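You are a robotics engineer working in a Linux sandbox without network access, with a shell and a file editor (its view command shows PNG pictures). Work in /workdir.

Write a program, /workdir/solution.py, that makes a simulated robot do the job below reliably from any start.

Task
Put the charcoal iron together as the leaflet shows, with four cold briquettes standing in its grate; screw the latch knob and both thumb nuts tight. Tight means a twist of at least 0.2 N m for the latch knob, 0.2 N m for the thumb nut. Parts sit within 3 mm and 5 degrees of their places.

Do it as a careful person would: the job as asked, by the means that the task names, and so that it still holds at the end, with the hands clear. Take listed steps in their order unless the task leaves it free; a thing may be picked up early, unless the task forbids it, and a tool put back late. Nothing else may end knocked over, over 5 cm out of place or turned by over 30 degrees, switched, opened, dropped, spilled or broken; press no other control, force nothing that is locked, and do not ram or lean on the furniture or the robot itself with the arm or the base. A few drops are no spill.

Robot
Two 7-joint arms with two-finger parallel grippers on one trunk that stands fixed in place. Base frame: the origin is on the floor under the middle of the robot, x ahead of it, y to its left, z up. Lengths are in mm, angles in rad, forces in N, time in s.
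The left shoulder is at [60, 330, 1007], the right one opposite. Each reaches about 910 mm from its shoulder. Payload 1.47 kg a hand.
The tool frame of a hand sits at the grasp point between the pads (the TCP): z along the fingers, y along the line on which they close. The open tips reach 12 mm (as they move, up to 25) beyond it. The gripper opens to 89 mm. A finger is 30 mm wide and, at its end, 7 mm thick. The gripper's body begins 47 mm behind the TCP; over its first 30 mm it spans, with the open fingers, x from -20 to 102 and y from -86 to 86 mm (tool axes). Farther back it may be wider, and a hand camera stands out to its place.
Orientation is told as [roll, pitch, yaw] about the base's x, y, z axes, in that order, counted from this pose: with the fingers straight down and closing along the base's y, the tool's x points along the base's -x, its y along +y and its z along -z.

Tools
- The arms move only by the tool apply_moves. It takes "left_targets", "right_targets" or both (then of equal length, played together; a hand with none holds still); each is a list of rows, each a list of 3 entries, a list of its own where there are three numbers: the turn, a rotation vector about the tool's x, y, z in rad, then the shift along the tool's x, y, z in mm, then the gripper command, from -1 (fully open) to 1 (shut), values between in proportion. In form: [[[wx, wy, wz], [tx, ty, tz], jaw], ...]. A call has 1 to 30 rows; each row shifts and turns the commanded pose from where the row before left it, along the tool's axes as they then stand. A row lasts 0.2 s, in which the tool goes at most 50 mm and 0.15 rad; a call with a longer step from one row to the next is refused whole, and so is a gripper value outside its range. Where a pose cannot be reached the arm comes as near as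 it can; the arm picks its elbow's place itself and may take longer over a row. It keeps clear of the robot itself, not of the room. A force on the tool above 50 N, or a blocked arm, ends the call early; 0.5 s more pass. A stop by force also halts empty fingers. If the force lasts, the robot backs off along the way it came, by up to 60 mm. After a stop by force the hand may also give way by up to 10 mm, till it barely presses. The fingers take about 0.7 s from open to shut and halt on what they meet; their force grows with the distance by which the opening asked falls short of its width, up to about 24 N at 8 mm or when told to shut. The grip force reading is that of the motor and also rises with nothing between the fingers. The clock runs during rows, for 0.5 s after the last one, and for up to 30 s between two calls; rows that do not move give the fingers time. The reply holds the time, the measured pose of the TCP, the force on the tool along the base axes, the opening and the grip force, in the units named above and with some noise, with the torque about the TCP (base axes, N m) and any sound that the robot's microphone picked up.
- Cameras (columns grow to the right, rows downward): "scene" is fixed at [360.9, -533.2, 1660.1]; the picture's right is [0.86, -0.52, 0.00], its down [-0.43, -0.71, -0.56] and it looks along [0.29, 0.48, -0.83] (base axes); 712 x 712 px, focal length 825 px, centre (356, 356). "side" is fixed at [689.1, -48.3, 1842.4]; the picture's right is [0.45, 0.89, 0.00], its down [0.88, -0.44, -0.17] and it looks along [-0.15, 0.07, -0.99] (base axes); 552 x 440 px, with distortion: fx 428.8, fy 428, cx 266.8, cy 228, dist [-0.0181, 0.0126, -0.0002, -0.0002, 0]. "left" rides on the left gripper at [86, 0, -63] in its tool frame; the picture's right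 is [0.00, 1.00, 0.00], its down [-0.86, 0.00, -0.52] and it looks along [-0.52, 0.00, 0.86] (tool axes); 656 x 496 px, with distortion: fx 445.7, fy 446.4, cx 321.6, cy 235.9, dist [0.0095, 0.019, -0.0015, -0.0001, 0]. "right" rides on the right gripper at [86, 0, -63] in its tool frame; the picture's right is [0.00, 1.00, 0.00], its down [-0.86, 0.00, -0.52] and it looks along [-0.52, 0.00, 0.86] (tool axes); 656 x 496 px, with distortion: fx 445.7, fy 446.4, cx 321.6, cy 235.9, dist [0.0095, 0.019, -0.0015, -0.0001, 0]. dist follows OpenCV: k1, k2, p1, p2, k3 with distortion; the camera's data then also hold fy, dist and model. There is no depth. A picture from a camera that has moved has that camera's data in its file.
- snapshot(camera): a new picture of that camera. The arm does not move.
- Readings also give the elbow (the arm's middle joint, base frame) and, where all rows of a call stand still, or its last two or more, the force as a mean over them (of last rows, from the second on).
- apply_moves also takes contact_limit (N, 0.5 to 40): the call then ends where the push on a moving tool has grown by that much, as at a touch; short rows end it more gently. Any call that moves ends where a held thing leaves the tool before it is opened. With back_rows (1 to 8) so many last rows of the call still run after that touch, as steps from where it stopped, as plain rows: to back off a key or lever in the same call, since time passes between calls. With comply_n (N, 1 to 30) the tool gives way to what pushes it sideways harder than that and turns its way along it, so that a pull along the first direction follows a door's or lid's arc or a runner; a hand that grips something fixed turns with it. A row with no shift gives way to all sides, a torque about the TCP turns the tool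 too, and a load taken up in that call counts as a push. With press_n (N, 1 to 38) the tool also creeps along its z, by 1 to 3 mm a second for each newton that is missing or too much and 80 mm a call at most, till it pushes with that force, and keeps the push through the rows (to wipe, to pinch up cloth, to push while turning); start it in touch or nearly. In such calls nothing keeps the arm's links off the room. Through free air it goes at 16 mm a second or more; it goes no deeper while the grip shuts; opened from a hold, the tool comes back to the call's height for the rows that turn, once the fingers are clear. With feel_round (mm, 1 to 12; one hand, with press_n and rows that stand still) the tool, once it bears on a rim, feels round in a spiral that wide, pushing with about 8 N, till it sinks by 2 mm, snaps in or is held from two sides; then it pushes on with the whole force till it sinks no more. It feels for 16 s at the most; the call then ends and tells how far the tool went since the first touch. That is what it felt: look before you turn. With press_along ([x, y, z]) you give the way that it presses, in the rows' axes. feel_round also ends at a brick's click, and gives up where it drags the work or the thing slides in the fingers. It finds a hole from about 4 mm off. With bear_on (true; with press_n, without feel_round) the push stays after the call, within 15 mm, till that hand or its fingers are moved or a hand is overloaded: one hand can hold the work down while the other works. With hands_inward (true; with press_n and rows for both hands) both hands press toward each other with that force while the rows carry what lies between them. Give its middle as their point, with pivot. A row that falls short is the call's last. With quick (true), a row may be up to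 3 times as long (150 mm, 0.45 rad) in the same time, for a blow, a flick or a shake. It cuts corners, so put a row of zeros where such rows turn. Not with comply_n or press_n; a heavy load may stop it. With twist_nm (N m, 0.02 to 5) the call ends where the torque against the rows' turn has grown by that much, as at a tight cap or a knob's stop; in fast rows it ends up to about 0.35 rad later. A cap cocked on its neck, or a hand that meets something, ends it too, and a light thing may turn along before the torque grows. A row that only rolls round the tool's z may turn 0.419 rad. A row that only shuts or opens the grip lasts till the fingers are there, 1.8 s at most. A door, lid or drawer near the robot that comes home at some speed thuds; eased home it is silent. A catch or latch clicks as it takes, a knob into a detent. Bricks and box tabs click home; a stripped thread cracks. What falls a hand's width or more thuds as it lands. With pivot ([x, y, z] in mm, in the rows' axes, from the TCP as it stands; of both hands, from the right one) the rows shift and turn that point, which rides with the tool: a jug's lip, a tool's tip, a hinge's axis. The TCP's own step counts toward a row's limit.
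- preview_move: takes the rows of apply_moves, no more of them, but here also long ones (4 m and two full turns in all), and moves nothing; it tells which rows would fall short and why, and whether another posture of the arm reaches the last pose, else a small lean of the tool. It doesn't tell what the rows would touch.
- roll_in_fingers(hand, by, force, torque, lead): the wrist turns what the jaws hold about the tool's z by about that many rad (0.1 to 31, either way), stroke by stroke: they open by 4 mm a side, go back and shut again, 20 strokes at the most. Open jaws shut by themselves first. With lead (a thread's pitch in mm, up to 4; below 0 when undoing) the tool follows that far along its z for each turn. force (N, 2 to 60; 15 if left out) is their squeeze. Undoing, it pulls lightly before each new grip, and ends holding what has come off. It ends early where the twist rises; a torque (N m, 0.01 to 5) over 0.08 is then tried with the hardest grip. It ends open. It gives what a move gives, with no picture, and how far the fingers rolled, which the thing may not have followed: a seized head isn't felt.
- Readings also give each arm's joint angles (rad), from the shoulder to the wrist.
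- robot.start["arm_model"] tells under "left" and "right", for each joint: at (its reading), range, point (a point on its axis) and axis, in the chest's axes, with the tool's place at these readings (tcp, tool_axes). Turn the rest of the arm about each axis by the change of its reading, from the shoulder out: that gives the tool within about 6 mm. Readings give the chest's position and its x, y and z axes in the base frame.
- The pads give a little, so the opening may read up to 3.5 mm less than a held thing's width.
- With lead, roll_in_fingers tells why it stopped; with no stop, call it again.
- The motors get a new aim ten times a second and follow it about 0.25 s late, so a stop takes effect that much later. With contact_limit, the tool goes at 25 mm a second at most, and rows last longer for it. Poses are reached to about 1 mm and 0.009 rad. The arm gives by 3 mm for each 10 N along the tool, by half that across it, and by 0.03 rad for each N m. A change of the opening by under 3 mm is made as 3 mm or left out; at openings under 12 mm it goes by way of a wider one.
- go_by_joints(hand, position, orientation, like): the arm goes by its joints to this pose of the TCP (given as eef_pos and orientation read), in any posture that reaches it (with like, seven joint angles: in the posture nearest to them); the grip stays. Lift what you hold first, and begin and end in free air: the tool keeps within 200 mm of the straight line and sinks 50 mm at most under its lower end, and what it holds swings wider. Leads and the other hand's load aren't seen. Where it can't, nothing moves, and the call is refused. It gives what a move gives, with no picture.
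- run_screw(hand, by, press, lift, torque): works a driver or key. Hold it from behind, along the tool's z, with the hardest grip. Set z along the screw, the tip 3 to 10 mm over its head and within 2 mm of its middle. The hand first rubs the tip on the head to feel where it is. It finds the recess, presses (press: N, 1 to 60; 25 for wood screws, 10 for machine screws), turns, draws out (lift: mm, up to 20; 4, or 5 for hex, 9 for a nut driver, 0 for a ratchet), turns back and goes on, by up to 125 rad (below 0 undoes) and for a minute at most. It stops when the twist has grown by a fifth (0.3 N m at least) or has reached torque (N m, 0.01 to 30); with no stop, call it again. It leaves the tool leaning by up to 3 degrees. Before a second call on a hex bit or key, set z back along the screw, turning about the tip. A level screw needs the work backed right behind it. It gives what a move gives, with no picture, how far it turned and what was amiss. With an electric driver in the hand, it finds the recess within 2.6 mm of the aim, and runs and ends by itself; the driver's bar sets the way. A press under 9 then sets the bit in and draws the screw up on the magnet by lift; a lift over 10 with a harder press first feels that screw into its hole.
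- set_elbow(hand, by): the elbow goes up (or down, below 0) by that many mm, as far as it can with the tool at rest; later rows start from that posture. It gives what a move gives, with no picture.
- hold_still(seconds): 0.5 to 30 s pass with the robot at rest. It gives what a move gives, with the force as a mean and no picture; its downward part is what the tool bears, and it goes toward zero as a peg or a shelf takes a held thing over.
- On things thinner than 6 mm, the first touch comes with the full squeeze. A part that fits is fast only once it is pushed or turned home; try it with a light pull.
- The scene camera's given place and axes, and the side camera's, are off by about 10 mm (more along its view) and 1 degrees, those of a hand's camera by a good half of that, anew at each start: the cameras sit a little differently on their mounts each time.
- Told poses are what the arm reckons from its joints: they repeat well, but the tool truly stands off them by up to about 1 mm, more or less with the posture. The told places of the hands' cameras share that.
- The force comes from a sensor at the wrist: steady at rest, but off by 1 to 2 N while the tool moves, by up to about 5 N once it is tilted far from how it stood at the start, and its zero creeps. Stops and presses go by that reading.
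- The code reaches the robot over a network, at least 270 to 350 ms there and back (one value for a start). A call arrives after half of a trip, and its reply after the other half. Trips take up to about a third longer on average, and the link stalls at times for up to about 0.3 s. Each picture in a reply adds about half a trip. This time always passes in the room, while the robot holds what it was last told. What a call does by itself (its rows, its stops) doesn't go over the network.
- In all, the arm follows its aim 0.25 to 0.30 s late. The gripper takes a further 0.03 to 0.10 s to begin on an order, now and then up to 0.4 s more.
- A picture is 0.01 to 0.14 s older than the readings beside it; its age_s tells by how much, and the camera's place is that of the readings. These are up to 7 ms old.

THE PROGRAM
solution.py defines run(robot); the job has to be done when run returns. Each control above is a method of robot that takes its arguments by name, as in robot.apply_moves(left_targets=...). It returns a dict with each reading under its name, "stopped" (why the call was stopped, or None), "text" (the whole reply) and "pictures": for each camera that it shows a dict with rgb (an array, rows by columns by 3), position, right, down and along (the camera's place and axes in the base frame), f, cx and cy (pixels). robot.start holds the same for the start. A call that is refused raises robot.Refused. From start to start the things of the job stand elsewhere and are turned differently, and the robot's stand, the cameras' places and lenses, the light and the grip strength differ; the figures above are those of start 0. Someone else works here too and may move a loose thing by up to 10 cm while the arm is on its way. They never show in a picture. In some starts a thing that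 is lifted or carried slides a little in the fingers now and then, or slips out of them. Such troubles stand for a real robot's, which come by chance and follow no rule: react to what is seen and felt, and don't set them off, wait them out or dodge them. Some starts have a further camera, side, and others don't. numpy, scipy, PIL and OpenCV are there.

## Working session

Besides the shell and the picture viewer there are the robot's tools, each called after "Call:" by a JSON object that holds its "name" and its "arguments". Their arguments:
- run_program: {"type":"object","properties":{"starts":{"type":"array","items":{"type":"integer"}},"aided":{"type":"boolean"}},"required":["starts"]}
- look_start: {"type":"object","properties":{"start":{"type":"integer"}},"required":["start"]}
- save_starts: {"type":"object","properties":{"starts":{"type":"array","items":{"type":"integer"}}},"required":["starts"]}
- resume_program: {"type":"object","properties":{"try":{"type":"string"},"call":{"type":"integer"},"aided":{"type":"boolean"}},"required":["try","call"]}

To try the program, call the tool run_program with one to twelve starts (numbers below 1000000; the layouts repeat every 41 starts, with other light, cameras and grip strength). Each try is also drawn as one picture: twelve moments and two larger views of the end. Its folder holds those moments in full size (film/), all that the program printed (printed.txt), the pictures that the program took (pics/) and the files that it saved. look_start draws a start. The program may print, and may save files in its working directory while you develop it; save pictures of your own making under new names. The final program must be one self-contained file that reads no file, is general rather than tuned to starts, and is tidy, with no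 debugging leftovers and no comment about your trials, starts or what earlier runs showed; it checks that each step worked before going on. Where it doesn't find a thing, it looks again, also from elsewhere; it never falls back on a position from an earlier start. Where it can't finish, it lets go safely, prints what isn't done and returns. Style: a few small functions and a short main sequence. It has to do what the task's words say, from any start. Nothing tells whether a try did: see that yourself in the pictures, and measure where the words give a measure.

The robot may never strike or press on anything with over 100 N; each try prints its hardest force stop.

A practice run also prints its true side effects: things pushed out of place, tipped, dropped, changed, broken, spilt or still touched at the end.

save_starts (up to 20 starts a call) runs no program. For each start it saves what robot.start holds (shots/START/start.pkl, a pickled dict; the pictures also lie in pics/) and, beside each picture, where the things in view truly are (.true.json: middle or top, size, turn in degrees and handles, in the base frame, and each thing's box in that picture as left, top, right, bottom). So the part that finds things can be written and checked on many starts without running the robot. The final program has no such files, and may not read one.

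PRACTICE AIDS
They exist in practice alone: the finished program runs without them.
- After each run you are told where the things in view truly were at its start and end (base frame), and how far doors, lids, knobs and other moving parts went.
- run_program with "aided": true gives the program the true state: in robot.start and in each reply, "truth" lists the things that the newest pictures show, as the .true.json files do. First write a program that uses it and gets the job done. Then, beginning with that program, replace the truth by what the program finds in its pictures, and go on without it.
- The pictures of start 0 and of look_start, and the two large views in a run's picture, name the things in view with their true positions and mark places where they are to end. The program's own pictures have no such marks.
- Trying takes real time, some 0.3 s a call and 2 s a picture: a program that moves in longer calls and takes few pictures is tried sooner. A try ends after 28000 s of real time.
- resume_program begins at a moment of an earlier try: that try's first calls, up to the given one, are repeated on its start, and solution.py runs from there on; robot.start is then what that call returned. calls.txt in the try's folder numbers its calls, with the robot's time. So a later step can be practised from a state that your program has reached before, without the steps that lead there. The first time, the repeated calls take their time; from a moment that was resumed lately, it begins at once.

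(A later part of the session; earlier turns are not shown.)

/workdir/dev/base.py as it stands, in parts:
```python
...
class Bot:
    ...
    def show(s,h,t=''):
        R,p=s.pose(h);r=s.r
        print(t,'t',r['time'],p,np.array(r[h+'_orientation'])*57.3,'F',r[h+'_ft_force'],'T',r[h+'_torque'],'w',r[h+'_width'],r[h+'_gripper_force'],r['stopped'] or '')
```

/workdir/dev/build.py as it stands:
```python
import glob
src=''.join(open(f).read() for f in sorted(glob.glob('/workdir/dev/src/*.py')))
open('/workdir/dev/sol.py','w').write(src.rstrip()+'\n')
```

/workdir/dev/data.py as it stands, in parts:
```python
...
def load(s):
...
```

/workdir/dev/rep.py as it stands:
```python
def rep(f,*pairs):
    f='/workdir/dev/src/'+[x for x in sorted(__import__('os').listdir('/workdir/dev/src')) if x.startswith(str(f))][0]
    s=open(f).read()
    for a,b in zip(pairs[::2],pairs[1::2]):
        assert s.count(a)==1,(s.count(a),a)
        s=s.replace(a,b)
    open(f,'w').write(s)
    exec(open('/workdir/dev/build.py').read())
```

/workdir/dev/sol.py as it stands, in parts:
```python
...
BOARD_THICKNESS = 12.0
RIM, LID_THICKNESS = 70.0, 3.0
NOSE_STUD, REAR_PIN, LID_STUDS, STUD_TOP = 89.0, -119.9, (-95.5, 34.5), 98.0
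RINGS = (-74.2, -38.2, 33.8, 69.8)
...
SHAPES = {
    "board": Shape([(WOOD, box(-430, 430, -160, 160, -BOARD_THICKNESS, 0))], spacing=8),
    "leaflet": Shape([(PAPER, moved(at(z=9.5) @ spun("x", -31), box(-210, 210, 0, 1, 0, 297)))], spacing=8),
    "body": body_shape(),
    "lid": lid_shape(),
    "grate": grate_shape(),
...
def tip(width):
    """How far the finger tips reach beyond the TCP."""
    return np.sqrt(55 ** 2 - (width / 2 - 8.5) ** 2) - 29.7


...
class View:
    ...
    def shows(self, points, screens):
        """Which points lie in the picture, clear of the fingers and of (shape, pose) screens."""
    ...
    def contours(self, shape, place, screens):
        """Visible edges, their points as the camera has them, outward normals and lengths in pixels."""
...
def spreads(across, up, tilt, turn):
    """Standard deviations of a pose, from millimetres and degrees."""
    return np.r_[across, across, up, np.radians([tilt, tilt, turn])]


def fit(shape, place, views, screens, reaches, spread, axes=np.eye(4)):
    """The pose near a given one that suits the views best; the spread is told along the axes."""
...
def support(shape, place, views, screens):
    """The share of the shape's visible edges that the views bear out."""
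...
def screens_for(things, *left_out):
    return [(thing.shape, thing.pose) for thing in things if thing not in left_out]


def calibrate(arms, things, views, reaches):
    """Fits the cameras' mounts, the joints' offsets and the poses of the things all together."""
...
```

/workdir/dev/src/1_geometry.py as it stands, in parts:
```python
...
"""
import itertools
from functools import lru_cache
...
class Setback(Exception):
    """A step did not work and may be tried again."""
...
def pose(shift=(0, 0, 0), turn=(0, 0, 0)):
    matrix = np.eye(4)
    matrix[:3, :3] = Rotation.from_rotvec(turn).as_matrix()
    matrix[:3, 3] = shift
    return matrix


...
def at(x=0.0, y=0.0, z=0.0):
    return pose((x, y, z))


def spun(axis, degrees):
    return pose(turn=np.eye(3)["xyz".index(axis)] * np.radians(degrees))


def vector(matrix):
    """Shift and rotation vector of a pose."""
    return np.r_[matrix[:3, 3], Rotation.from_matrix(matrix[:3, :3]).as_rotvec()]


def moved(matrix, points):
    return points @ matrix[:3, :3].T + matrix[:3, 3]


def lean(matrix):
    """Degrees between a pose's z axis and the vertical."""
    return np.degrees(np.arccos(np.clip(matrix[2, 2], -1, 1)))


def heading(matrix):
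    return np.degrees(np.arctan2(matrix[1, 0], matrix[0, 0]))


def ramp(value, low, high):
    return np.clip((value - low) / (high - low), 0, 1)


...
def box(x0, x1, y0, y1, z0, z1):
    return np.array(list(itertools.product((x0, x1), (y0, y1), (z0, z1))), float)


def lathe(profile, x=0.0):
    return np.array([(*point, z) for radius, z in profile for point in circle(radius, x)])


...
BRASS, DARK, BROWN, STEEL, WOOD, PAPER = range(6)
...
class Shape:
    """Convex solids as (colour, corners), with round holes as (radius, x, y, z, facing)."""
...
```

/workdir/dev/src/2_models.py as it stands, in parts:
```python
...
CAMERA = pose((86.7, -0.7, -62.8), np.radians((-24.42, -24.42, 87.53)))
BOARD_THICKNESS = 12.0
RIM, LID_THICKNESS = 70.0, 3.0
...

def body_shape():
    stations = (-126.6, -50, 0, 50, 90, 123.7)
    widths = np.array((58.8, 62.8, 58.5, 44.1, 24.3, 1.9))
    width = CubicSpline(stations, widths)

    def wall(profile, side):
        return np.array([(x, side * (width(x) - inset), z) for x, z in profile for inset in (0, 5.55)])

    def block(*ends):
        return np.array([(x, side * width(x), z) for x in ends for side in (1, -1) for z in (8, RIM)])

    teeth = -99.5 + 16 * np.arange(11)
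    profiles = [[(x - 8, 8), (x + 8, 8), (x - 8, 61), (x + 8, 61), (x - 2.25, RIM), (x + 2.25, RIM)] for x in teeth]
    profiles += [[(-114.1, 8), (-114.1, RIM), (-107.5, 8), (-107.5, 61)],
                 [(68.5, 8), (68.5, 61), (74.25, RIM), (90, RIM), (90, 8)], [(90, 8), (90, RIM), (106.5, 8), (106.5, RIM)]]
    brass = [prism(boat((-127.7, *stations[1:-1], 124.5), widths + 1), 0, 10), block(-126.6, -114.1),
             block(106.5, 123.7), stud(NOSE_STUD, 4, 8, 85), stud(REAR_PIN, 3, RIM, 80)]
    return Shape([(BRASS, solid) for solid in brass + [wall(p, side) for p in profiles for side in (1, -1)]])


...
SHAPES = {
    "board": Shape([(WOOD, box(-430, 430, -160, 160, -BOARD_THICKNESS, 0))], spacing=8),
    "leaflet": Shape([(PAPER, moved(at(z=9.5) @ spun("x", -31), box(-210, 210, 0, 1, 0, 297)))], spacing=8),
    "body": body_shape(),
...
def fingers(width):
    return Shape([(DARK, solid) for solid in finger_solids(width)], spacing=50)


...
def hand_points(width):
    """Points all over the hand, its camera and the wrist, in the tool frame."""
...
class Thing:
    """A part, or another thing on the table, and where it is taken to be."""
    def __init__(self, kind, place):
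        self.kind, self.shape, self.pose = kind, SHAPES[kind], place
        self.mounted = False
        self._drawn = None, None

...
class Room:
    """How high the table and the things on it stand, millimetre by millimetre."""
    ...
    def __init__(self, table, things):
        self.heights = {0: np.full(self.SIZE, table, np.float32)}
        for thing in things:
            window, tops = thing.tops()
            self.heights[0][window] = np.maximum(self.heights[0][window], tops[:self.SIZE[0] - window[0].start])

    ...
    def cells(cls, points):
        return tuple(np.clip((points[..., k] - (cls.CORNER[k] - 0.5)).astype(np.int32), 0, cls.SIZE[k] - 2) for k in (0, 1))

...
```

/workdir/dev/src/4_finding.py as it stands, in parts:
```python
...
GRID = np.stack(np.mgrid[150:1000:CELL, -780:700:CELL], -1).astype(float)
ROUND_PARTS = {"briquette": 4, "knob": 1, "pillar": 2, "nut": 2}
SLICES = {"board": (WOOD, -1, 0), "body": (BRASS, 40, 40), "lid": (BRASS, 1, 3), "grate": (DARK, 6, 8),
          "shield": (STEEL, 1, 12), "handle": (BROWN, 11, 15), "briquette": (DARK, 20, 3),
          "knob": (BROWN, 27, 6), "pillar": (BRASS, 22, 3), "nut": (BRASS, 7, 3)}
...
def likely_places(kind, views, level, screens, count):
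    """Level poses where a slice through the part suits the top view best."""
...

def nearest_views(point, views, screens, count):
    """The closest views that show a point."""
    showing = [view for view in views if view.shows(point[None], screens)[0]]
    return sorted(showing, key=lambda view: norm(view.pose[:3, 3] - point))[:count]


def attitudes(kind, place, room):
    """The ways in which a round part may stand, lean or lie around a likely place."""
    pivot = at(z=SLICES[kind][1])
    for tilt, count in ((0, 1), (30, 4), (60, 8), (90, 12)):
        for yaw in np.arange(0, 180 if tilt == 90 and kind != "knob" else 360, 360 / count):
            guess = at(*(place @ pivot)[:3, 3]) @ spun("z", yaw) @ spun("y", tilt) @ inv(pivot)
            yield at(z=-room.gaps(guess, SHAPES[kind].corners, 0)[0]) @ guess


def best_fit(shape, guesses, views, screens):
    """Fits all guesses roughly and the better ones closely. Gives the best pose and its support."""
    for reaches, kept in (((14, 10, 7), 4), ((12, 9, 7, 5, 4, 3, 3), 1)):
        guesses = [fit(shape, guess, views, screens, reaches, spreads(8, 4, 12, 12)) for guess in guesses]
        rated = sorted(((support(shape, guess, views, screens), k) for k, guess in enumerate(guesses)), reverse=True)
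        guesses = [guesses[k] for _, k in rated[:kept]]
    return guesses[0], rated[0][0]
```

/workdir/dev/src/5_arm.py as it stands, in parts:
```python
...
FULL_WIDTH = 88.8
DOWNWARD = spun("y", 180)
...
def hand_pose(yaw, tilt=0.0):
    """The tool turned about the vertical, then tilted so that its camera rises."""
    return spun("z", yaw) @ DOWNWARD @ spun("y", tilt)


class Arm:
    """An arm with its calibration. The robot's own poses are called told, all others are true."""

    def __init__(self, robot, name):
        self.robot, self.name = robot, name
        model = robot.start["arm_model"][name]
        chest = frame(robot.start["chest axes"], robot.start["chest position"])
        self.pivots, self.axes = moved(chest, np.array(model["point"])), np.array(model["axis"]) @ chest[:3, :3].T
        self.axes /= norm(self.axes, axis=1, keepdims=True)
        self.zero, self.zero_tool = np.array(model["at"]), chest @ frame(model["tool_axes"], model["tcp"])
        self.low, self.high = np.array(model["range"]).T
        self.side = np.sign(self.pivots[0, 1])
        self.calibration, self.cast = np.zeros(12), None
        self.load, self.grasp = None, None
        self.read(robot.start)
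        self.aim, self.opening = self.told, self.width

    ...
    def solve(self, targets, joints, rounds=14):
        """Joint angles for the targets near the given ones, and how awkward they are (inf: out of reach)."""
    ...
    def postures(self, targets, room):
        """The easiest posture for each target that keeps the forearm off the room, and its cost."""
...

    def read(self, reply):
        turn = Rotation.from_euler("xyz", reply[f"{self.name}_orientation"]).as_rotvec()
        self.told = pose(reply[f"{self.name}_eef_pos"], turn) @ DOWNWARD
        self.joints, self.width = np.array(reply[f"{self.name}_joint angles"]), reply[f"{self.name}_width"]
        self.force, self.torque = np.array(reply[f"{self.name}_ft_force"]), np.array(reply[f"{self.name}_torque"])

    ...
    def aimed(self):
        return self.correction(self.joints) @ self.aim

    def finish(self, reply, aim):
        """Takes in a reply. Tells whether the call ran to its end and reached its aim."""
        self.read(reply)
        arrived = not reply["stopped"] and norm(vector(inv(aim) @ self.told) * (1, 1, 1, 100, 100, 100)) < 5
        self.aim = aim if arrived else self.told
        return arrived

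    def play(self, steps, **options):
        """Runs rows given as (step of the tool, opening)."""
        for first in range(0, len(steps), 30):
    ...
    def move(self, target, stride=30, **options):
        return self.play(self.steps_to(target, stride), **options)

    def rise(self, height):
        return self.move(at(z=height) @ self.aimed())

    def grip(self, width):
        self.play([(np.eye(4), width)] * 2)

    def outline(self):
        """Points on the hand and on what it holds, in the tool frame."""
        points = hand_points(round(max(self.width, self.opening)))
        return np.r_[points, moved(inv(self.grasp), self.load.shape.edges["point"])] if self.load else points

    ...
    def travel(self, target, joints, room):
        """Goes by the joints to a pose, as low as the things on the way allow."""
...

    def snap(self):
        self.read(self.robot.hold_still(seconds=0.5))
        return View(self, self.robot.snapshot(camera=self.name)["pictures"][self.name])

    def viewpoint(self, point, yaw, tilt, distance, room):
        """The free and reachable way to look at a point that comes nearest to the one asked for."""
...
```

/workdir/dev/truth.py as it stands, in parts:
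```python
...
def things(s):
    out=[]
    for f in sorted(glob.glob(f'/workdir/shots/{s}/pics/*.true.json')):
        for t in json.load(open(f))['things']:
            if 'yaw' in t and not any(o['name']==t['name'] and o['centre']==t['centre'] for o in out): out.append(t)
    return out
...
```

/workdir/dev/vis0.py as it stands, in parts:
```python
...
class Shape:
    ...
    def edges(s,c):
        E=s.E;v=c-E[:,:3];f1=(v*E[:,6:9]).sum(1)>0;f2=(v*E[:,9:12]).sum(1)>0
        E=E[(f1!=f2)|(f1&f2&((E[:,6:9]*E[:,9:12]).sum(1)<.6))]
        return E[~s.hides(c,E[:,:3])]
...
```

View /tmp/m.png

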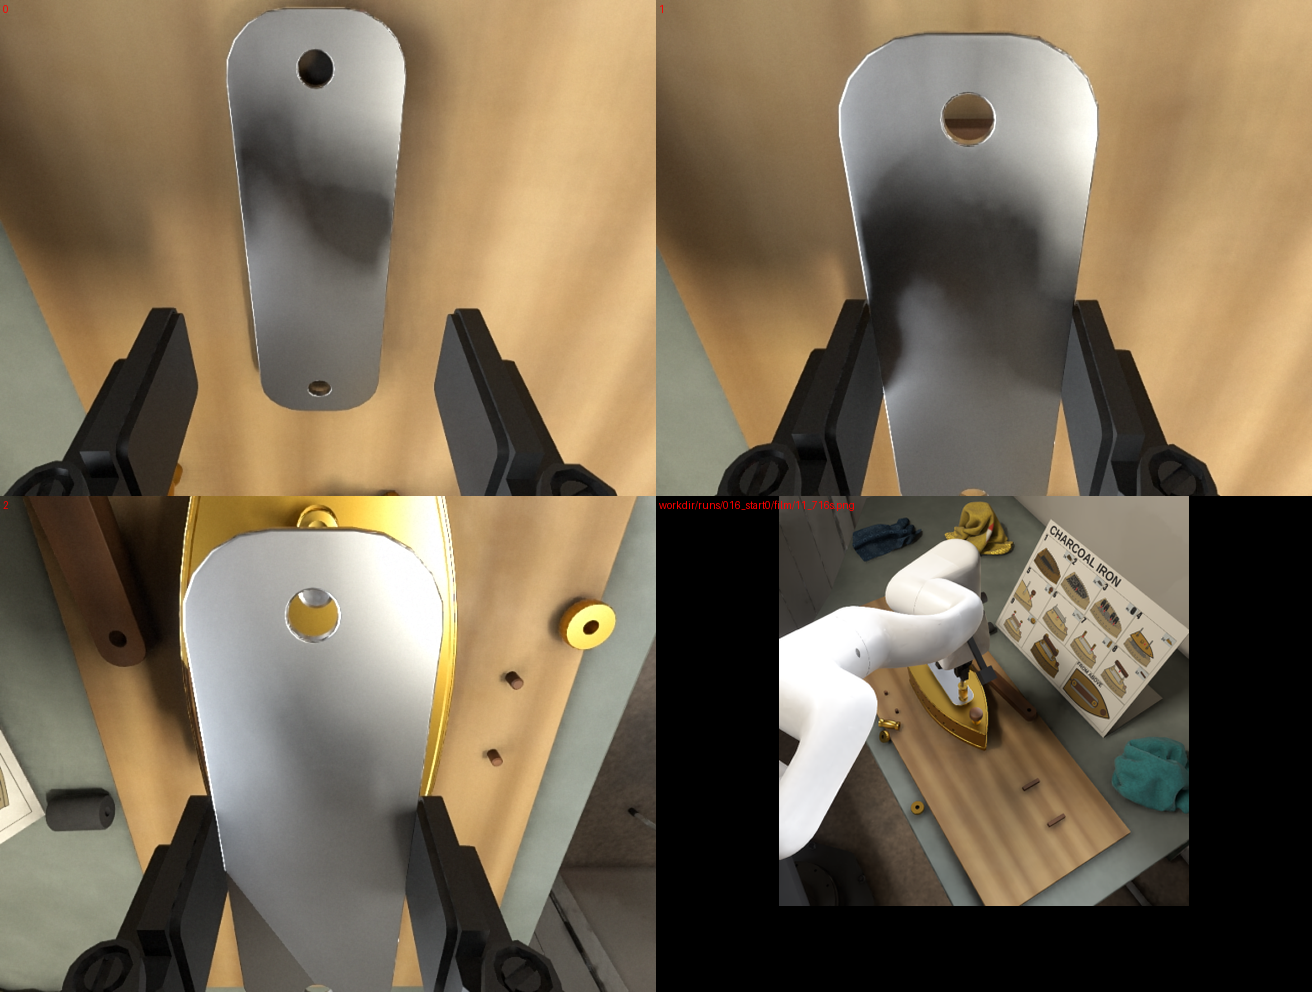

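```bash
cd /workdir/dev && python3 - <<'E'
from rep import rep
rep(2,'''    "board": Shape([(WOOD, box(-430, 430, -160, 160, -BOARD_THICKNESS, 0))], spacing=8),
''','''    "board": board_shape(),
''','''def body_shape():''','''def board_shape():
    pegs = [lathe([(4, 0), (4, 12)]) + (x, -118, 0) for x in (-125, -65)]
    rails = [box(x - 5, x + 5, 22, 68, 0, 9) for x in (242, 338)]
    return Shape([(WOOD, box(-430, 430, -160, 160, -BOARD_THICKNESS, 0))] + [(BROWN, rest) for rest in pegs + rails], spacing=8)


def body_shape():''','''BOARD_THICKNESS = 12.0''','''TABLE, BOARD_THICKNESS = 740.0, 12.0''',
'''        self.mounted = False
''','''        self.loose = kind not in ("board", "leaflet", "body")
''')
s=open('src/4_finding.py').read()
i=s.index('def nearest_views')
s=s[:i]+'''def nearest_views(point, views, screens, count):
    """The closest views that show a point."""
    showing = [view for view in views if view.shows(point[None], screens)[0]]
    return sorted(showing, key=lambda view: norm(view.pose[:3, 3] - point))[:count]


def variants(kind, place, room):
    """Poses to try at a likely place: the ways a round part stands, leans or lies, or small shifts."""
    if kind not in ROUND_PARTS:
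        return [place @ at(x, y) @ spun("z", yaw) for x, y, yaw in itertools.product((-5, 0, 5), (-2, 2), (-1, 1))]
    pivot = at(z=SLICES[kind][1])
    guesses = [at(*(place @ pivot)[:3, 3]) @ spun("z", yaw) @ spun("y", tilt) @ inv(pivot)
               for tilt, step in ((0, 360), (30, 90), (60, 45), (90, 30)) for yaw in range(0, 360, step)]
    return [at(z=-gap) @ guess for gap, guess in zip(room.gaps(guesses, SHAPES[kind].corners, 0), guesses)]


def best_fit(shape, guesses, views, screens):
    """Fits all guesses roughly and the better ones closely. Gives the best support and its pose."""
    for reaches, kept in (((12, 8, 5), 4), ((9, 7, 5, 4, 3, 3), 1)):
        guesses = [fit(shape, guess, views, screens, reaches, spreads(8, 4, 12, 12)) for guess in guesses]
        rated = sorted(((support(shape, guess, views, screens), k) for k, guess in enumerate(guesses)), reverse=True)
        guesses = [guesses[k] for _, k in rated[:kept]]
    return rated[0][0], guesses[0]


def settled(kind, place, views, screens, room):
    """Sets a part that stands nearly upright exactly so; others stay as they were fitted."""
    shape = SHAPES[kind]
    if kind in ("briquette", "pillar") and place[2, 2] < 0:
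        place = place @ upended(shape)
    if lean(place) > (12 if kind in ROUND_PARTS else 3):
        return place
    upright = at(*moved(place, shape.middle)) @ spun("z", heading(place)) @ at(*-shape.middle)
    gap = room.gaps(upright, shape.corners, 0)[0]
    upright = at(z=-gap) @ upright if kind in ROUND_PARTS and abs(gap) < 3 else upright
    return fit(shape, upright, views, screens, (4, 3), spreads(2, 0.2, 0.05, 2))


def upended(shape):
    return at(*shape.middle) @ spun("y", 180) @ at(*-shape.middle)


def candidates(kind, count, views, others, room, hunches=()):
    """Up to so many places apart from one another that look like the part, as (support, pose), best first."""
    shape, screens = SHAPES[kind], screens_for(others)
    level = room.table + BOARD_THICKNESS
    covering = screens_for(thing for thing in others if thing.kind != "board")
    rated, apart = [], []
    for place in [*hunches, *likely_places(kind, views, level, covering, 2 * count + 3)]:
        near = nearest_views(moved(place, shape.middle) + (0, 0, 10), views, screens, 5)
        if len(near) > 1:
            quality, place = best_fit(shape, variants(kind, place, room), near, screens)
            rated.append((quality, settled(kind, place, near, screens, room)))
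    for quality, place in sorted(rated, key=lambda pair: -pair[0]):
        if all(norm(moved(place, shape.middle) - moved(other, shape.middle)) > 18 for _, other in apart):
            apart.append((quality, place))
    return apart[:count]


def leaflet_place(board, views, screens):
    """Where the leaflet stands behind the board."""
    shape, foot = SHAPES["leaflet"], board @ at(0, 225, -BOARD_THICKNESS)
    guesses = [foot @ at(x, y) @ spun("z", yaw) for x in (-30, 0, 30) for y in range(-40, 41, 16) for yaw in (-8, -3, 3, 8)]
    views = sorted(views, key=lambda view: -len(view.contours(shape, foot, screens)[0]))[:4]
    guesses = [fit(shape, guess, views, screens, (20, 12, 8, 4), spreads(20, 1, 0.2, 5)) for guess in guesses]
    return max(guesses, key=lambda guess: support(shape, guess, views, screens))
'''
open('src/4_finding.py','w').write(s)
rep(2,'''        self.heights = {0:''','''        self.table = table
        self.heights = {0:''')
rep(5,'''    def read(self, reply):''','''    def effort(self, tools, heights, room):
        """How awkward it is to reach each pose and to rise from it by its height."""
        joints, cost = self.postures(tools, room)
        raised = tools.copy()
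        raised[:, 2, 3] += heights
        return np.maximum(cost, self.solve(raised, joints)[1])

    def read(self, reply):''','''    def finish(self, reply, aim):
        """Takes in a reply. Tells whether the call ran to its end and reached its aim."""
        self.read(reply)
        arrived = not reply["stopped"] and norm(vector(inv(aim) @ self.told) * (1, 1, 1, 100, 100, 100)) < 5
        self.aim = aim if arrived else self.told
        return arrived
''','''    def finish(self, reply, aim):
        """Takes in a reply. Tells whether the call ran to its end and reached its aim."""
        self.read(reply)
        arrived = not reply["stopped"] and norm(vector(inv(aim) @ self.told) * (1, 1, 1, 100, 100, 100)) < 5
        self.aim = aim if arrived else self.told
        if self.load and self.width < GRIPS[self.load.kind][0] - 6:
            raise Setback(f"the {self.load.kind} slipped out")
        return arrived
''','''    def rise(self, height):
        return self.move(at(z=height) @ self.aimed())

''','''    def press(self, seconds, **options):
        """Pushes straight down by feel."""
        self.play([(np.eye(4), self.opening)] * round(5 * seconds), press_along=(-self.told[2, :3]).tolist(), **options)
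        self.aim = self.told

''','''    def snap(self):''','''    def visit(self, target, room):
        joints, cost = self.postures(target[None], room)
        if np.isinf(cost[0]):
            raise Setback(f"the {self.name} arm cannot reach its aim")
        self.travel(target, joints[0], room)

    def hover(self, tool, room):
        """Goes to where a straight way down leads to the pose."""
        self.visit(at(z=headroom(tool, self.outline(), room)[0]) @ tool, room)

    def withdraw(self, room):
        self.move(at(z=headroom(self.tool(), self.outline(), room)[0]) @ self.aimed(), stride=12)

    def snap(self):''','''class Arm:''','''def headroom(tools, points, room):
    """How far the tool must rise from each pose to be clear of everything around."""
    return np.maximum(50, 15 - room.gaps(tools, points, 20))


class Arm:''')
E
cat > src/6_planning.py <<'E'

# ---------------------------------------------------------------- planning grasps

GRIPS = {"grate": (11.4, -2.2, 33), "lid": (24, np.mean(LID_STUDS), 11), "shield": (50, 0, 1.5), "handle": (28, 0, 11),
         "briquette": (28, 0, 24), "knob": (28, 0, 27), "pillar": (20, 0, 27), "nut": (27, 0, 9)}
PLAY = 11
Hop = namedtuple("Hop", "cost arm tool targets")
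NO_HOP = Hop(np.inf, None, None, None)


def opening(kind):
    return round(GRIPS[kind][0] + PLAY)


@lru_cache(None)
def swept(kind):
    """Points of the open hand, and of the finger tips shut on the part."""
    shut = hand_points(round(GRIPS[kind][0]))
    return np.r_[hand_points(opening(kind)), shut[shut[:, 2] > 18]]


@lru_cache(None)
def family(kind, yaw, tilt):
    """The best tool poses of one direction in a part's frame, with a cost for a poor hold."""
    shape, (width, x, z) = SHAPES[kind], GRIPS[kind]
    pad = np.mgrid[-12:13, :1, -28:-2].reshape(3, -1).T + (0, width / 2 - 1.3, tip(width))
    rated = []
    for side, depth in itertools.product((0, 7, -7, 14, -14), (10, 7, 4.5, 2, 0)):
        grasp = at(x, 0, z) @ hand_pose(yaw, tilt) @ at(side, 0, depth - tip(width))
        area = (shape.gaps(moved(grasp, pad)).min(1) < 0).sum()
        if area >= 20 and shape.gaps(moved(grasp, hand_points(opening(kind)))).min() > 2.5:
            rated.append((3 * ramp(area, 130, 20) + abs(side) / 10, grasp))
    rated = sorted(rated, key=lambda pair: pair[0])[:15]
    return np.array([grasp for _, grasp in rated]), np.array([cost for cost, _ in rated])


def directions(kind):
    """The yaws and tilts from which a part may be taken, straight ones first."""
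    tilts = [0, 15, -15, 30, -30]
    if kind in ROUND_PARTS:
        return [(0, tilt) for tilt in tilts + [45, -45, 52, 60, -60, 67, 75, -75, 90, -90, 105, -105, 120, -120]]
    return [(yaw, tilt) for tilt in tilts for yaw in range(0, 360, 15 if kind == "lid" else 180)]


def alike(kind, place):
    """The poses that show a part just as this one does, and let level fingers take it."""
    if kind not in ROUND_PARTS:
        return np.array([place, place @ spun("z", 180)][:1 + (kind in ("shield", "handle"))])
    if lean(place) < 8:
        return np.array([place @ spun("z", yaw) for yaw in range(0, 360, 15)])
    level = place @ spun("z", np.degrees(np.arctan2(place[2, 1], place[2, 0])))
    ends = [level, level @ upended(SHAPES[kind])][:1 + (kind in ("briquette", "pillar"))]
    return np.array([end @ spun("z", yaw) for end in ends for yaw in (0, 180)])


def options(arms, kind, places, grasps, room):
    """The cost, by arm, place and grasp, of holding a part there."""
    tools, points = places[:, None] @ grasps, swept(kind)
    gaps = room.gaps(tools, points, 2).reshape(tools.shape[:2])
    costs = np.tile(np.where(gaps < 0.3, np.inf, 3 * ramp(gaps, 2.5, 0.3)), (len(arms), 1, 1))
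    free = np.isfinite(costs[0]).any(1)
    if free.any():
        tools = tools[free]
        crowding = sum(room.gaps(tools, points, margin) < 0.3 for margin in (4, 8)).reshape(tools.shape[:2])
        heights = np.maximum(headroom(tools[:, 0], points, room), 15 - room.gaps(places[free], SHAPES[kind].edges["point"], 20))
        for arm, cost in zip(arms, costs):
            cost[free] += crowding + arm.effort(tools[:, 0], heights + 5, room)[:, None]
    return costs


def best_hop(arms, kind, place, targets, room, extra=0):
    """The cheapest way for one arm to take a part from its place to one of the targets."""
    best, sources = NO_HOP, alike(kind, place)
    for yaw, tilt in directions(kind):
        if abs(tilt) / 12 + 1 >= best.cost:
            break
        grasps, holds = family(kind, yaw, tilt)
        taking = options(arms, kind, sources, grasps, room) if len(grasps) else np.inf
        if np.isfinite(taking).any():
            giving = options(arms, kind, targets, grasps, room) + np.reshape(extra, (-1, 1))
            total = taking + giving.min(1, keepdims=True) + holds + abs(tilt) / 12
            arm, source, grasp = np.unravel_index(total.argmin(), total.shape)
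            if total.min() < best.cost:
                target = targets[giving[arm, :, grasp].argmin()]
                best = Hop(total.min(), arms[arm], sources[source] @ grasps[grasp], target)
    return best


def free_spots(board, radius, room):
    """Roomy places on the board, apart from one another, the handiest first."""
    spots = moved(board, np.mgrid[-400:401:15, -135:136:15, :1].reshape(3, -1).T)
    bare = np.abs(room.heights[0] - board[2, 3]) < 4
    space = cv2.distanceTransform((room.heights[0] < board[2, 3] + 4).astype(np.uint8), cv2.DIST_L2, 3)[Room.cells(spots)]
    usable = (cv2.distanceTransform(bare.astype(np.uint8), cv2.DIST_L2, 3)[Room.cells(spots)] > radius) & (space > radius + 15)
    merit = np.minimum(space - radius, 55) - 0.1 * norm(spots[:, :2] - (430, 0), axis=1)
    chosen = []
    for spot in spots[usable][np.argsort(-merit[usable])]:
        if all(norm(spot - other) > 70 for other in chosen):
            chosen.append(spot)
    return chosen[:10]


def detour(arms, part, seats, board, room):
    """A hop to a spot on the board from which the seat is easier to reach, with the cost of both."""
    kind, best = part.kind, NO_HOP
    spots = free_spots(board, part.shape.radius, room)
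    for spot in spots:
        standing = np.array([at(*spot) @ spun("z", yaw) for yaw in range(0, 360, 15)])
        first = best_hop(arms, kind, part.pose, standing, room)
        cost = first.cost + best_hop(arms, kind, first.target, seats, room).cost if first.arm else np.inf
        best = first._replace(cost=cost + 2) if cost + 2 < best.cost else best
        if best.cost < 18:
            break
    if best.arm or not spots or kind not in ("briquette", "pillar", "knob"):
        return best
    lying = np.array([at(*spot + (0, 0, GRIPS[kind][0] / 2)) @ spun("z", yaw) @ spun("y", 90) @ at(*-part.shape.middle) @ spun("z", roll)
                      for spot in spots[:4] for yaw in range(0, 360, 30) for roll in (0, 180)])
    onward = options(arms, kind, lying, family(kind, 0, 60)[0], room).min((0, 2)).reshape(-1, 2).min(1).repeat(2)
    return best_hop(arms, kind, part.pose, lying, room, onward + 20)


def stroke_window(arms, kind, tool, room):
    """The arm, the middle pose and the half angle for the longest free turns about the tool's axis."""
    tools = np.array([tool @ spun("z", yaw) for yaw in range(0, 360, 5)])
    free = room.gaps(tools, hand_points(opening(kind)), 4) > 1
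    halves = 5 * (np.cumprod([np.roll(free, k) & np.roll(free, -k) for k in range(18)], 0).sum(0) - 1)
    rated = []
    for arm in arms:
        joints = arm.postures(tools, room)[0]
        reach = np.minimum(halves, np.degrees(arm.high[6] - np.abs(joints[:, 6])) - 15)
        cost = arm.effort(tools, headroom(tools, swept(kind), room), room) + np.where(reach < 20, np.inf, -reach / 10)
        rated.append((cost.min(), arm, tools[cost.argmin()], reach[cost.argmin()]))
    cost, *window = min(rated, key=lambda option: option[0])
    if np.isinf(cost):
        raise Setback(f"there is no room to turn the {kind}")
    return window
E
sed -i 's/"cost arm tool targets"/"cost arm tool target"/' src/6_planning.py
sed -i 's/^import itertools$/import itertools\nfrom collections import namedtuple/' src/1_geometry.py
cat > src/7_bench.py <<'E'

# ---------------------------------------------------------------- keeping track of the things

PARTS = {"body": 1, "lid": 1, "grate": 1, "shield": 1, "handle": 1, **ROUND_PARTS}
SURE = 0.45
TOUR = [(-110, 400, 250, 31, 320), (100, 400, 200, 31, 320), (130, 220, 180, 40, 300), (-110, 220, 150, 31, 310),
        (0, 350, 100, 15, 330), (130, 80, 110, 35, 300), (0, 0, 90, 5, 290), (-130, 50, 130, 31, 300),
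        (0, 0, 180, 55, 280), (0, 0, 230, 31, 250), (0, 130, 280, 10, 320), (240, 110, 180, 55, 480)]


class Bench:
    """The two arms, and the things on the table as far as they are known."""

    def __init__(self, robot):
        self.arms = [Arm(robot, name) for name in ("left", "right")]
        self.active = self.arms[0]
        self.things, self.table = [], TABLE

    def named(self, kind):
        return [thing for thing in self.things if thing.kind == kind]

    def missing(self):
        held = [arm.load.kind for arm in self.arms if arm.load]
        counts = {kind: count - len(self.named(kind)) - held.count(kind) for kind, count in PARTS.items()}
        return {kind: count for kind, count in counts.items() if count}

    def room(self, *left_out):
        return Room(self.table, [thing for thing in self.things if thing not in left_out])

    def wary_room(self):
        """A room that allows for parts whose places are not known."""
        return Room(self.table + 120, self.things)

    def park(self, arm):
        rest = at(300, 480 * arm.side, 1090) @ hand_pose(-90 * arm.side)
        if norm(arm.tool()[:3, 3] - rest[:3, 3]) > 20:
            arm.visit(rest, self.wary_room())

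    def use(self, arm):
        """Gets the other arm out of this one's way."""
        self.active = arm
        self.park(self.arms[arm is self.arms[0]])

    def look(self, point, yaw, tilt, distance, room, arms=None):
        """A view of a point from about that direction, in a list; an empty one if there is no way there."""
        ways = [(arm, *arm.viewpoint(point, yaw, tilt, distance, room)) for arm in arms or self.arms]
        arm, cost, tool, joints = min(ways, key=lambda way: way[1] + 2 * (way[0] is not self.active))
        if np.isinf(cost):
            return []
        self.use(arm)
        try:
            if arm.opening < FULL_WIDTH:
                arm.grip(FULL_WIDTH)
            arm.travel(tool, joints, room)
        except Setback:
            return []
        return [arm.snap()]

    def look_around(self, point, distance, room, count=3):
        yaw = heading(self.active.tool() @ DOWNWARD)
        return [view for turn in range(count) for view in self.look(point, yaw + 110 * turn, 12, distance, room)]

    def tour(self, spread=1.0, turn=0):
        """Views all over the board and around it."""
        middle, room = self.named("board")[0].pose[:3, 3], self.wary_room()
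        return [view for arm in sorted(self.arms, key=lambda arm: arm is not self.active) for x, y, yaw, tilt, distance in TOUR
                for view in self.look(middle + (spread * x, spread * y * arm.side, 0), yaw * arm.side + turn, tilt, distance, room, [arm])]

    def find_board(self):
        views = []
        for x in (480, 380, 600):
            for arm in sorted(self.arms, key=lambda arm: arm is not self.active):
                views += self.look(np.array([x, 250 * arm.side, TABLE]), 270 * arm.side, 31, 480, self.wary_room(), [arm])
            for place in likely_places("board", views, TABLE + BOARD_THICKNESS, [], 1):
                place = fit(SHAPES["board"], place, views, [], (24, 16, 10, 6), spreads(20, 2, 0.3, 3))
                return Thing("board", place if place[0, 1] > 0 else place @ spun("z", 180)), views
        raise Setback("the board is not to be seen")

    def survey(self):
        """Finds the board, the leaflet and the large parts, and calibrates the arms on them."""
        board, views = self.find_board()
        leaflet = Thing("leaflet", board.pose @ at(0, 195, -BOARD_THICKNESS))
        self.things = [board, leaflet]
        views += self.tour()
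        calibrate(self.arms, [board], views, (24, 16, 10, 6))
        self.table = board.pose[2, 3] - BOARD_THICKNESS
        self.things = [board]
        self.spot(views, [kind for kind in PARTS if kind not in ROUND_PARTS])
        calibrate(self.arms, self.things, views, (6, 4, 3, 3))
        self.table = board.pose[2, 3] - BOARD_THICKNESS
        for thing in self.things[1:]:
            thing.pose = settled(thing.kind, thing.pose, views, screens_for(self.things, thing), self.room(thing))
        leaflet.pose = leaflet_place(board.pose, views, screens_for(self.things))
        self.things.append(leaflet)
        self.complete(views)

    def spot(self, views, kinds, hunches=(), least=SURE):
        """Adds the missing parts of these kinds that the views show. Gives the doubtful places."""
        doubtful = []
        for kind, count in self.missing().items():
            if kind in kinds:
                for quality, place in candidates(kind, count, views, self.things, self.room(), hunches):
                    if quality > least:
                        self.things.append(Thing(kind, place))
                    else:
                        doubtful.append(place)
        return doubtful

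    def complete(self, views, hunches=()):
        """Looks closer, and then from elsewhere, until no part is missing."""
        for spread, turn in ((1, 0), (1.3, 40), (0.8, -40)):
            for place in self.spot(views, PARTS, hunches):
                self.spot(self.look_around(place[:3, 3], 260, self.wary_room()), PARTS, [place], SURE - 0.05)
            if not self.missing():
                return
            views = self.tour(spread, turn)
        self.spot(views, PARTS, hunches, SURE - 0.05)
        if self.missing():
            raise Setback(f"not found: {', '.join(self.missing())}")

    def search(self, part):
        """Finds a part again that is not where it was taken to be."""
        self.things = [thing for thing in self.things if thing is not part]
        self.complete(self.look_around(part.middle(), 340, self.wary_room()), [part.pose])

    def refit(self, thing, views, spread, held=()):
        """A thing's pose by fresh views, and how well they bear it out."""
        screens = screens_for(self.things, thing) + list(held)
        place = fit(thing.shape, thing.pose, views, screens, (12, 8, 5, 3, 3), spread)
        return place, support(thing.shape, place, views, screens)
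E
cat > src/8_steps.py <<'E'

# ---------------------------------------------------------------- handling the parts

Step = namedtuple("Step", "kind host seat entry thread")
STEPS = [Step("grate", "body", at(-19, 0, 12), RIM - 15, 0),
         *[Step("briquette", "grate", at(x, 0, 8), 5, 0) for x in RINGS],
         Step("lid", "body", at(z=RIM), 15, 0),
         Step("knob", "lid", at(NOSE_STUD, 0, LID_THICKNESS), 5, 7),
         Step("shield", "lid", at(np.mean(LID_STUDS), 0, 16), STUD_TOP - 16, 0),
         *[Step("pillar", "lid", at(x, 0, 19), STUD_TOP - 19, 0) for x in LID_STUDS],
         Step("handle", "lid", at(np.mean(LID_STUDS), 0, 64), STUD_TOP - 64, 0),
         *[Step("nut", "lid", at(x, 0, 86), 5, 7) for x in LID_STUDS]]
PITCH, TIGHT = 1.25, 0.2


def check_load(arm):
    """Takes a view and fits how the part sits between the fingers."""
    part, view = arm.load, arm.snap()
    place = view.tool @ inv(arm.grasp)
    spread = np.r_[2, 0.4, 1, np.radians([0.7, 4, 1])]
    rated = []
    for shift, turn in [(0, 0), (4, 0), (-4, 0), (0, 8), (0, -8)]:
        guess = view.tool @ at(shift, 0, tip(arm.width) - 5) @ spun("y", turn) @ at(z=5 - tip(arm.width)) @ inv(view.tool) @ place
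        guess = fit(part.shape, guess, [view], [], (24, 16, 10, 6, 4, 3), spread, view.tool)
        rated.append((support(part.shape, guess, [view], []) - 0.03 * bool(shift or turn), guess))
    quality, part.pose = max(rated, key=lambda pair: pair[0])
    if quality < 0.2:
        raise Setback(f"the {part.kind} has shifted in the fingers")
    arm.grasp = inv(part.pose) @ view.tool
    return view


def pick(bench, arm, part, tool):
    """Takes a part, after a close look at it."""
    grasp, room = inv(part.pose) @ tool, bench.room()
    bench.use(arm)
    arm.grip(opening(part.kind))
    arm.hover(tool, room)
    place, quality = bench.refit(part, [arm.snap()], spreads(3, 0.5, 0.3 if lean(part.pose) < 1 else 3, 4))
    if quality < 0.3:
        bench.search(part)
        raise Setback(f"the {part.kind} had moved")
    shift, part.pose = norm(moved(place, part.shape.middle) - part.middle()), place
    if shift > 4:
        raise Setback(f"the {part.kind} had moved a little")
    tool = part.pose @ grasp
    arm.move(at(z=arm.tool()[2, 3] - tool[2, 3] - 10) @ tool)
    if not arm.move(tool, stride=5, contact_limit=6) and arm.tool()[2, 3] > tool[2, 3] + 2:
        raise Setback(f"the fingers met something above the {part.kind}")
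    arm.grip(0)
    if not -4 < arm.width - GRIPS[part.kind][0] < 2.5:
        raise Setback(f"the {part.kind} is not rightly between the fingers")
    bench.things.remove(part)
    arm.load, arm.grasp, arm.origin = part, grasp, part.pose
    arm.withdraw(bench.room())
    check_load(arm)


def carry(bench, arm, targets):
    """Brings the load over the handiest of some like poses, and gives that one."""
    room = bench.room()
    costs = options([arm], arm.load.kind, targets, arm.grasp[None], room).ravel()
    if np.isinf(costs.min()):
        raise Setback(f"the {arm.load.kind} cannot be set down as it is held")
    arm.hover(targets[costs.argmin()] @ arm.grasp, room)
    return targets[costs.argmin()]


def lower(arm, target, entry):
    """Lowers the load into a seat that begins so far above the target. Tells whether it went home."""
    def height():
        return moved(arm.tool() @ inv(arm.grasp), np.zeros(3))[2] - target[2, 3]

    arm.move(at(z=entry + 6) @ target @ arm.grasp, stride=15)
    arm.move(at(z=max(entry - 9, -2.5)) @ target @ arm.grasp, stride=3, contact_limit=4)
    if entry and height() > max(entry - 4, 2.2):
        arm.press(0.8, press_n=6, feel_round=4)
    if entry > 8 and height() < entry - 2:
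        for _ in range(3):
            if height() > 1.2:
                arm.press(min(1.5 + height() / 14, 6), press_n=6, comply_n=2)
    return height() < 2.2


def release(bench, arm):
    part, arm.load = arm.load, None
    part.pose = arm.tool() @ inv(arm.grasp)
    arm.grip(GRIPS[part.kind][0] + PLAY - 3)
    bench.things.append(part)
    arm.withdraw(bench.room())
    return part


def set_down(bench, arm, target):
    """Puts the load on the board or the table, and looks how it has come to rest."""
    target = carry(bench, arm, alike(arm.load.kind, target))
    check_load(arm)
    lower(arm, target, 0)
    part = release(bench, arm)
    views = bench.look_around(part.middle(), 240, bench.room(), 2)
    place, quality = bench.refit(part, views, spreads(5, 2, 6, 10))
    if quality < SURE:
        return bench.search(part)
    part.pose = settled(part.kind, place, views, screens_for(bench.things, part), bench.room(part))


def insert(bench, arm, step):
    """Puts the load in its seat and lets go."""
    host, = bench.named(step.host)
    target = carry(bench, arm, alike(step.kind, host.pose @ step.seat @ at(z=step.thread)))
    for _ in range(3):
        view = check_load(arm)
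        seen = bench.refit(host, [view], spreads(0.7, 0.2, 0.05, 0.2), screens_for([arm.load]))[0]
        if lower(arm, seen @ inv(host.pose) @ target, step.entry):
            return release(bench, arm)
        arm.withdraw(bench.room())
    raise Setback(f"the {step.kind} does not go into its seat")


def regrip(arm, tool, kind):
    """Opens, rolls back to a pose and shuts again. Gives the push of the part on the pads."""
    roll = np.degrees(vector(inv(arm.aimed()) @ tool)[5])
    arm.grip(opening(kind))
    free = arm.force
    arm.play([(spun("z", roll / 8), arm.opening)] * 8)
    arm.move(tool)
    arm.grip(0)
    if abs(arm.width - GRIPS[kind][0]) > 4:
        raise Setback(f"the {kind} is not between the fingers")
    return (arm.force - free) @ tool[:3, 1] * tool[:3, 1]


def greatest_twist(arm):
    """Turns on in small steps, until the twist is well above the one asked for."""
    start, twist = arm.torque[2], 0
    for _ in range(14):
        arm.play([(spun("z", 1.7), 0)])
        twist = max(twist, arm.torque[2] - start)
        if twist > 1.4 * TIGHT:
            break
    return twist


def screw(bench, part, seat):
    """Turns a part down its stud, stroke by stroke, until it is tight."""
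    width, _, height = GRIPS[part.kind]
    tool = at(*part.pose[:2, 3], seat[2, 3] + height - 4.5) @ DOWNWARD @ at(z=-tip(width))
    arm, tool, half = stroke_window(bench.arms, part.kind, tool, bench.room(part))
    bench.use(arm)
    arm.grip(opening(part.kind))
    arm.hover(tool, bench.room())
    place = bench.refit(part, [arm.snap()], spreads(1, 0.3, 0.1, 1))[0]
    tool = at(*(place - part.pose)[:2, 3]) @ tool
    if not arm.move(tool, stride=5, contact_limit=6):
        raise Setback(f"the fingers met something beside the {part.kind}")
    stiff = tight = False
    for _ in range(int(9 * 180 / half) + 4):
        tool = at(*np.clip(0.08 * regrip(arm, tool @ spun("z", -half), part.kind), -0.6, 0.6)) @ tool
        tight = stiff and greatest_twist(arm) > 1.1 * TIGHT
        if tight:
            break
        stiff = not arm.move(tool @ at(z=PITCH * half / 180) @ spun("z", half), twist_nm=0.16)
    arm.grip(opening(part.kind))
    arm.withdraw(bench.room())
    if not tight:
        raise Setback(f"the {part.kind} does not come tight")


def sits(bench, part, seat):
    """Looks at a part from two sides, and tells whether it is in its seat."""
    views = bench.look_around(part.middle(), 230 + part.shape.radius / 2, bench.room(), 2)
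    part.pose, quality = bench.refit(part, views, spreads(2, 1.5, 1.5, 2))
    error = min((vector(inv(like) @ part.pose) for like in alike(part.kind, seat)), key=lambda error: norm(error[3:]))
    turned = np.degrees(norm(error[3:5] if part.kind in ROUND_PARTS else error[3:]))
    return quality > 0.25 and norm(error[:3]) < 2.8 and turned < 4.5


def fetch(bench, step):
    """Picks a loose part for a step, by way of the board if it has to be turned or handed over. Gives the arm."""
    host, = bench.named(step.host)
    seats = alike(step.kind, host.pose @ step.seat @ at(z=step.thread))
    for _ in range(4):
        parts = [(part, bench.room(part)) for part in bench.named(step.kind) if part.loose]
        hops = [(best_hop(bench.arms, step.kind, part.pose, seats, room), part, True) for part, room in parts]
        if min(hop.cost for hop, *_ in hops) > 16:
            hops += [(detour(bench.arms, part, seats, bench.named("board")[0].pose, room), part, False) for part, room in parts]
        hop, part, direct = min(hops, key=lambda option: option[0].cost)
        if not hop.arm:
            break
        pick(bench, hop.arm, part, hop.tool)
        if direct:
            return hop.arm
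        set_down(bench, hop.arm, hop.target)
    raise Setback(f"there is no way to bring the {step.kind} to its seat")


def recover(bench):
    """After a setback: puts back what is held, frees the hand and finds what was lost."""
    arm = bench.active
    if arm.load and arm.width < GRIPS[arm.load.kind][0] - 6:
        lost, arm.load = arm.load, None
        lost.pose = at(*arm.tool()[:2, 3], bench.table + BOARD_THICKNESS)
        arm.withdraw(bench.room())
        return bench.search(lost)
    if arm.load:
        arm.withdraw(bench.room())
        return set_down(bench, arm, arm.origin)
    if arm.opening == 0:
        arm.grip(arm.width + PLAY)
    arm.withdraw(bench.room())


def carry_out(bench, step):
    """Does one step of the leaflet, trying again after setbacks. Tells whether it is done."""
    part, upset = None, False
    for _ in range(10):
        try:
            if upset:
                recover(bench)
            upset = True
            part = part or insert(bench, fetch(bench, step), step)
            seat = bench.named(step.host)[0].pose @ step.seat
            if step.thread:
                screw(bench, part, seat)
            if sits(bench, part, seat):
                part.loose = False
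                return True
            lost, part = part, None
            bench.search(lost)
            print(f"Setback: the {step.kind} is not in its seat.")
        except Setback as setback:
            print(f"Setback: {setback}.")
    return False


def run(robot):
    bench = Bench(robot)
    bench.survey()
    for step in STEPS:
        if not carry_out(bench, step):
            print(f"Not done: {step.kind}")
            break
    for arm in bench.arms:
        bench.park(arm)
E
sed -i 's/self.load, self.grasp = None, None/self.load = self.grasp = self.origin = None/' src/5_arm.py; python3 build.py; python3 -c "import sol"; ls ../runs/018_start1/pics | head -5; head -5 ../runs/018_start1/calls.txt; df -h /workdir | tail -1
```

```text
000_left.json
000_left.png
000_right.json
000_right.png
000_scene.json
1 1.2 s apply_moves
2 2.5 s apply_moves
3 5.7 s go_by_joints
4 8.1 s go_by_joints
5 10.5 s go_by_joints
/dev/vda        252G  2.3G   79G   3% /
```

```bash
cd /workdir/dev && cat > o1.py <<'E'
"offline: survey on saved views"
import sys,time
from data import *
for s in map(int,sys.argv[1:]):
    arms,views,T=load(s);t0=time.time()
    b=Bench.__new__(Bench);b.arms=list(arms.values());b.active=b.arms[0];b.things=[];b.table=TABLE
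    over=[v for k,v in enumerate(views) if k==0 or v.arm is not views[k-1].arm];it=iter(over)
    b.look=lambda *a:[next(it)];b.tour=lambda *a:[v for v in views if v not in over] if not a else print('  TOUR') or [];b.look_around=lambda p,*a:print('  around',p,b.missing()) or []
    import sol;c0=sol.candidates;Q=[]
    def cand(kind,n,*a):
        r=c0(kind,n+1,*a);Q.append(kind[:2]+':'+','.join(f'{q:.2f}' for q,_ in r));return r[:n]
    sol.candidates=cand
    try: b.survey()
    except Setback as e: print(e)
    sol.candidates=c0
    out=[]
    for t in b.things:
        if t.kind in('board','leaflet'): continue
        m=t.middle();o=min([x for x in T if x['kind']==t.kind],key=lambda x:norm(x['centre']-m));d=norm(o['centre']-m)
        if d>2.5 or abs(lean(t.pose)-o['tilt'])>4: out.append(f"{t.kind} {d:.1f} {lean(t.pose):.0f}~{o['tilt']}")
    print(s,round(time.time()-t0),' '.join(Q),out,flush=True)
    pickle.dump(([a.calibration for a in b.arms],[(t.kind,t.pose) for t in b.things]),open(f'/tmp/all{s}.pkl','wb'))
E
(python3 o1.py 1 2 4 5 7 9 > /tmp/a.txt 2>&1 &); python3 o1.py 13 17 19 21 26 30; sleep 10; cat /tmp/a.txt
```

```text
13 134 bo:0.60,0.20 li:0.62,0.20 gr:0.64,0.18 sh:0.80,0.54 ha:0.78,0.29 br:0.68,0.68,0.57,0.47,0.39 kn:0.66,0.12 pi:0.65,0.54,0.37 nu:0.70,0.69,0.41 ['briquette 4.0 15~0']
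  around [413.45   0.94 750.64] {'body': 1, 'grate': 1, 'briquette': 3, 'knob': 1, 'pillar': 2}
  around [672.61  77.7  743.36] {'briquette': 1}
Traceback (most recent call last):
  File "/workdir/dev/o1.py", line 13, in <module>
    try: b.survey()
         ~~~~~~~~^^
  File "/workdir/dev/sol.py", line 1090, in survey
    self.complete(views)
    ~~~~~~~~~~~~~^^^^^^^
  File "/workdir/dev/sol.py", line 1108, in complete
    self.spot(self.look_around(place[:3, 3], 260, self.wary_room()), PARTS, [place], SURE - 0.05)
    ~~~~~~~~~^^^^^^^^^^^^^^^^^^^^^^^^^^^^^^^^^^^^^^^^^^^^^^^^^^^^^^^^^^^^^^^^^^^^^^^^^^^^^^^^^^^^
  File "/workdir/dev/sol.py", line 1097, in spot
    for quality, place in candidates(kind, count, views, self.things, self.room(), hunches):
                          ~~~~~~~~~~^^^^^^^^^^^^^^^^^^^^^^^^^^^^^^^^^^^^^^^^^^^^^^^^^^^^^^^
  File "/workdir/dev/o1.py", line 11, in cand
    r=c0(kind,n+1,*a);Q.append(kind[:2]+':'+','.join(f'{q:.2f}' for q,_ in r));return r[:n]
  File "/workdir/dev/sol.py", line 625, in candidates
    for place in [*hunches, *likely_places(kind, views, level, covering, 2 * count + 3)]:
                             ~~~~~~~~~~~~~^^^^^^^^^^^^^^^^^^^^^^^^^^^^^^^^^^^^^^^^^^^^^
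  File "/workdir/dev/sol.py", line 560, in likely_places
    shape, seen = SHAPES[kind], top_view(views, material, level + above, screens)
                                ~~~~~~~~^^^^^^^^^^^^^^^^^^^^^^^^^^^^^^^^^^^^^^^^^
  File "/workdir/dev/sol.py", line 554, in top_view
    return (total / count).astype(np.float32)
           ^^^^^^^^^^^^^^^^^^^^^^
AttributeError: 'float' object has no attribute 'astype'Traceback (most recent call last):
  File "/workdir/dev/o1.py", line 13, in <module>
    try: b.survey()
         ~~~~~~~~^^
  File "/workdir/dev/sol.py", line 1090, in survey
    self.complete(views)
    ~~~~~~~~~~~~~^^^^^^^
  File "/workdir/dev/sol.py", line 1108, in complete
    self.spot(self.look_around(place[:3, 3], 260, self.wary_room()), PARTS, [place], SURE - 0.05)
    ~~~~~~~~~^^^^^^^^^^^^^^^^^^^^^^^^^^^^^^^^^^^^^^^^^^^^^^^^^^^^^^^^^^^^^^^^^^^^^^^^^^^^^^^^^^^^
  File "/workdir/dev/sol.py", line 1097, in spot
    for quality, place in candidates(kind, count, views, self.things, self.room(), hunches):
                          ~~~~~~~~~~^^^^^^^^^^^^^^^^^^^^^^^^^^^^^^^^^^^^^^^^^^^^^^^^^^^^^^^
  File "/workdir/dev/o1.py", line 11, in cand
    r=c0(kind,n+1,*a);Q.append(kind[:2]+':'+','.join(f'{q:.2f}' for q,_ in r));return r[:n]
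  File "/workdir/dev/sol.py", line 625, in candidates
    for place in [*hunches, *likely_places(kind, views, level, covering, 2 * count + 3)]:
                             ~~~~~~~~~~~~~^^^^^^^^^^^^^^^^^^^^^^^^^^^^^^^^^^^^^^^^^^^^^
  File "/workdir/dev/sol.py", line 560, in likely_places
    shape, seen = SHAPES[kind], top_view(views, material, level + above, screens)
                                ~~~~~~~~^^^^^^^^^^^^^^^^^^^^^^^^^^^^^^^^^^^^^^^^^
  File "/workdir/dev/sol.py", line 554, in top_view
    return (total / count).astype(np.float32)
           ^^^^^^^^^^^^^^^^^^^^^^
AttributeError: 'float' object has no attribute 'astype'
```

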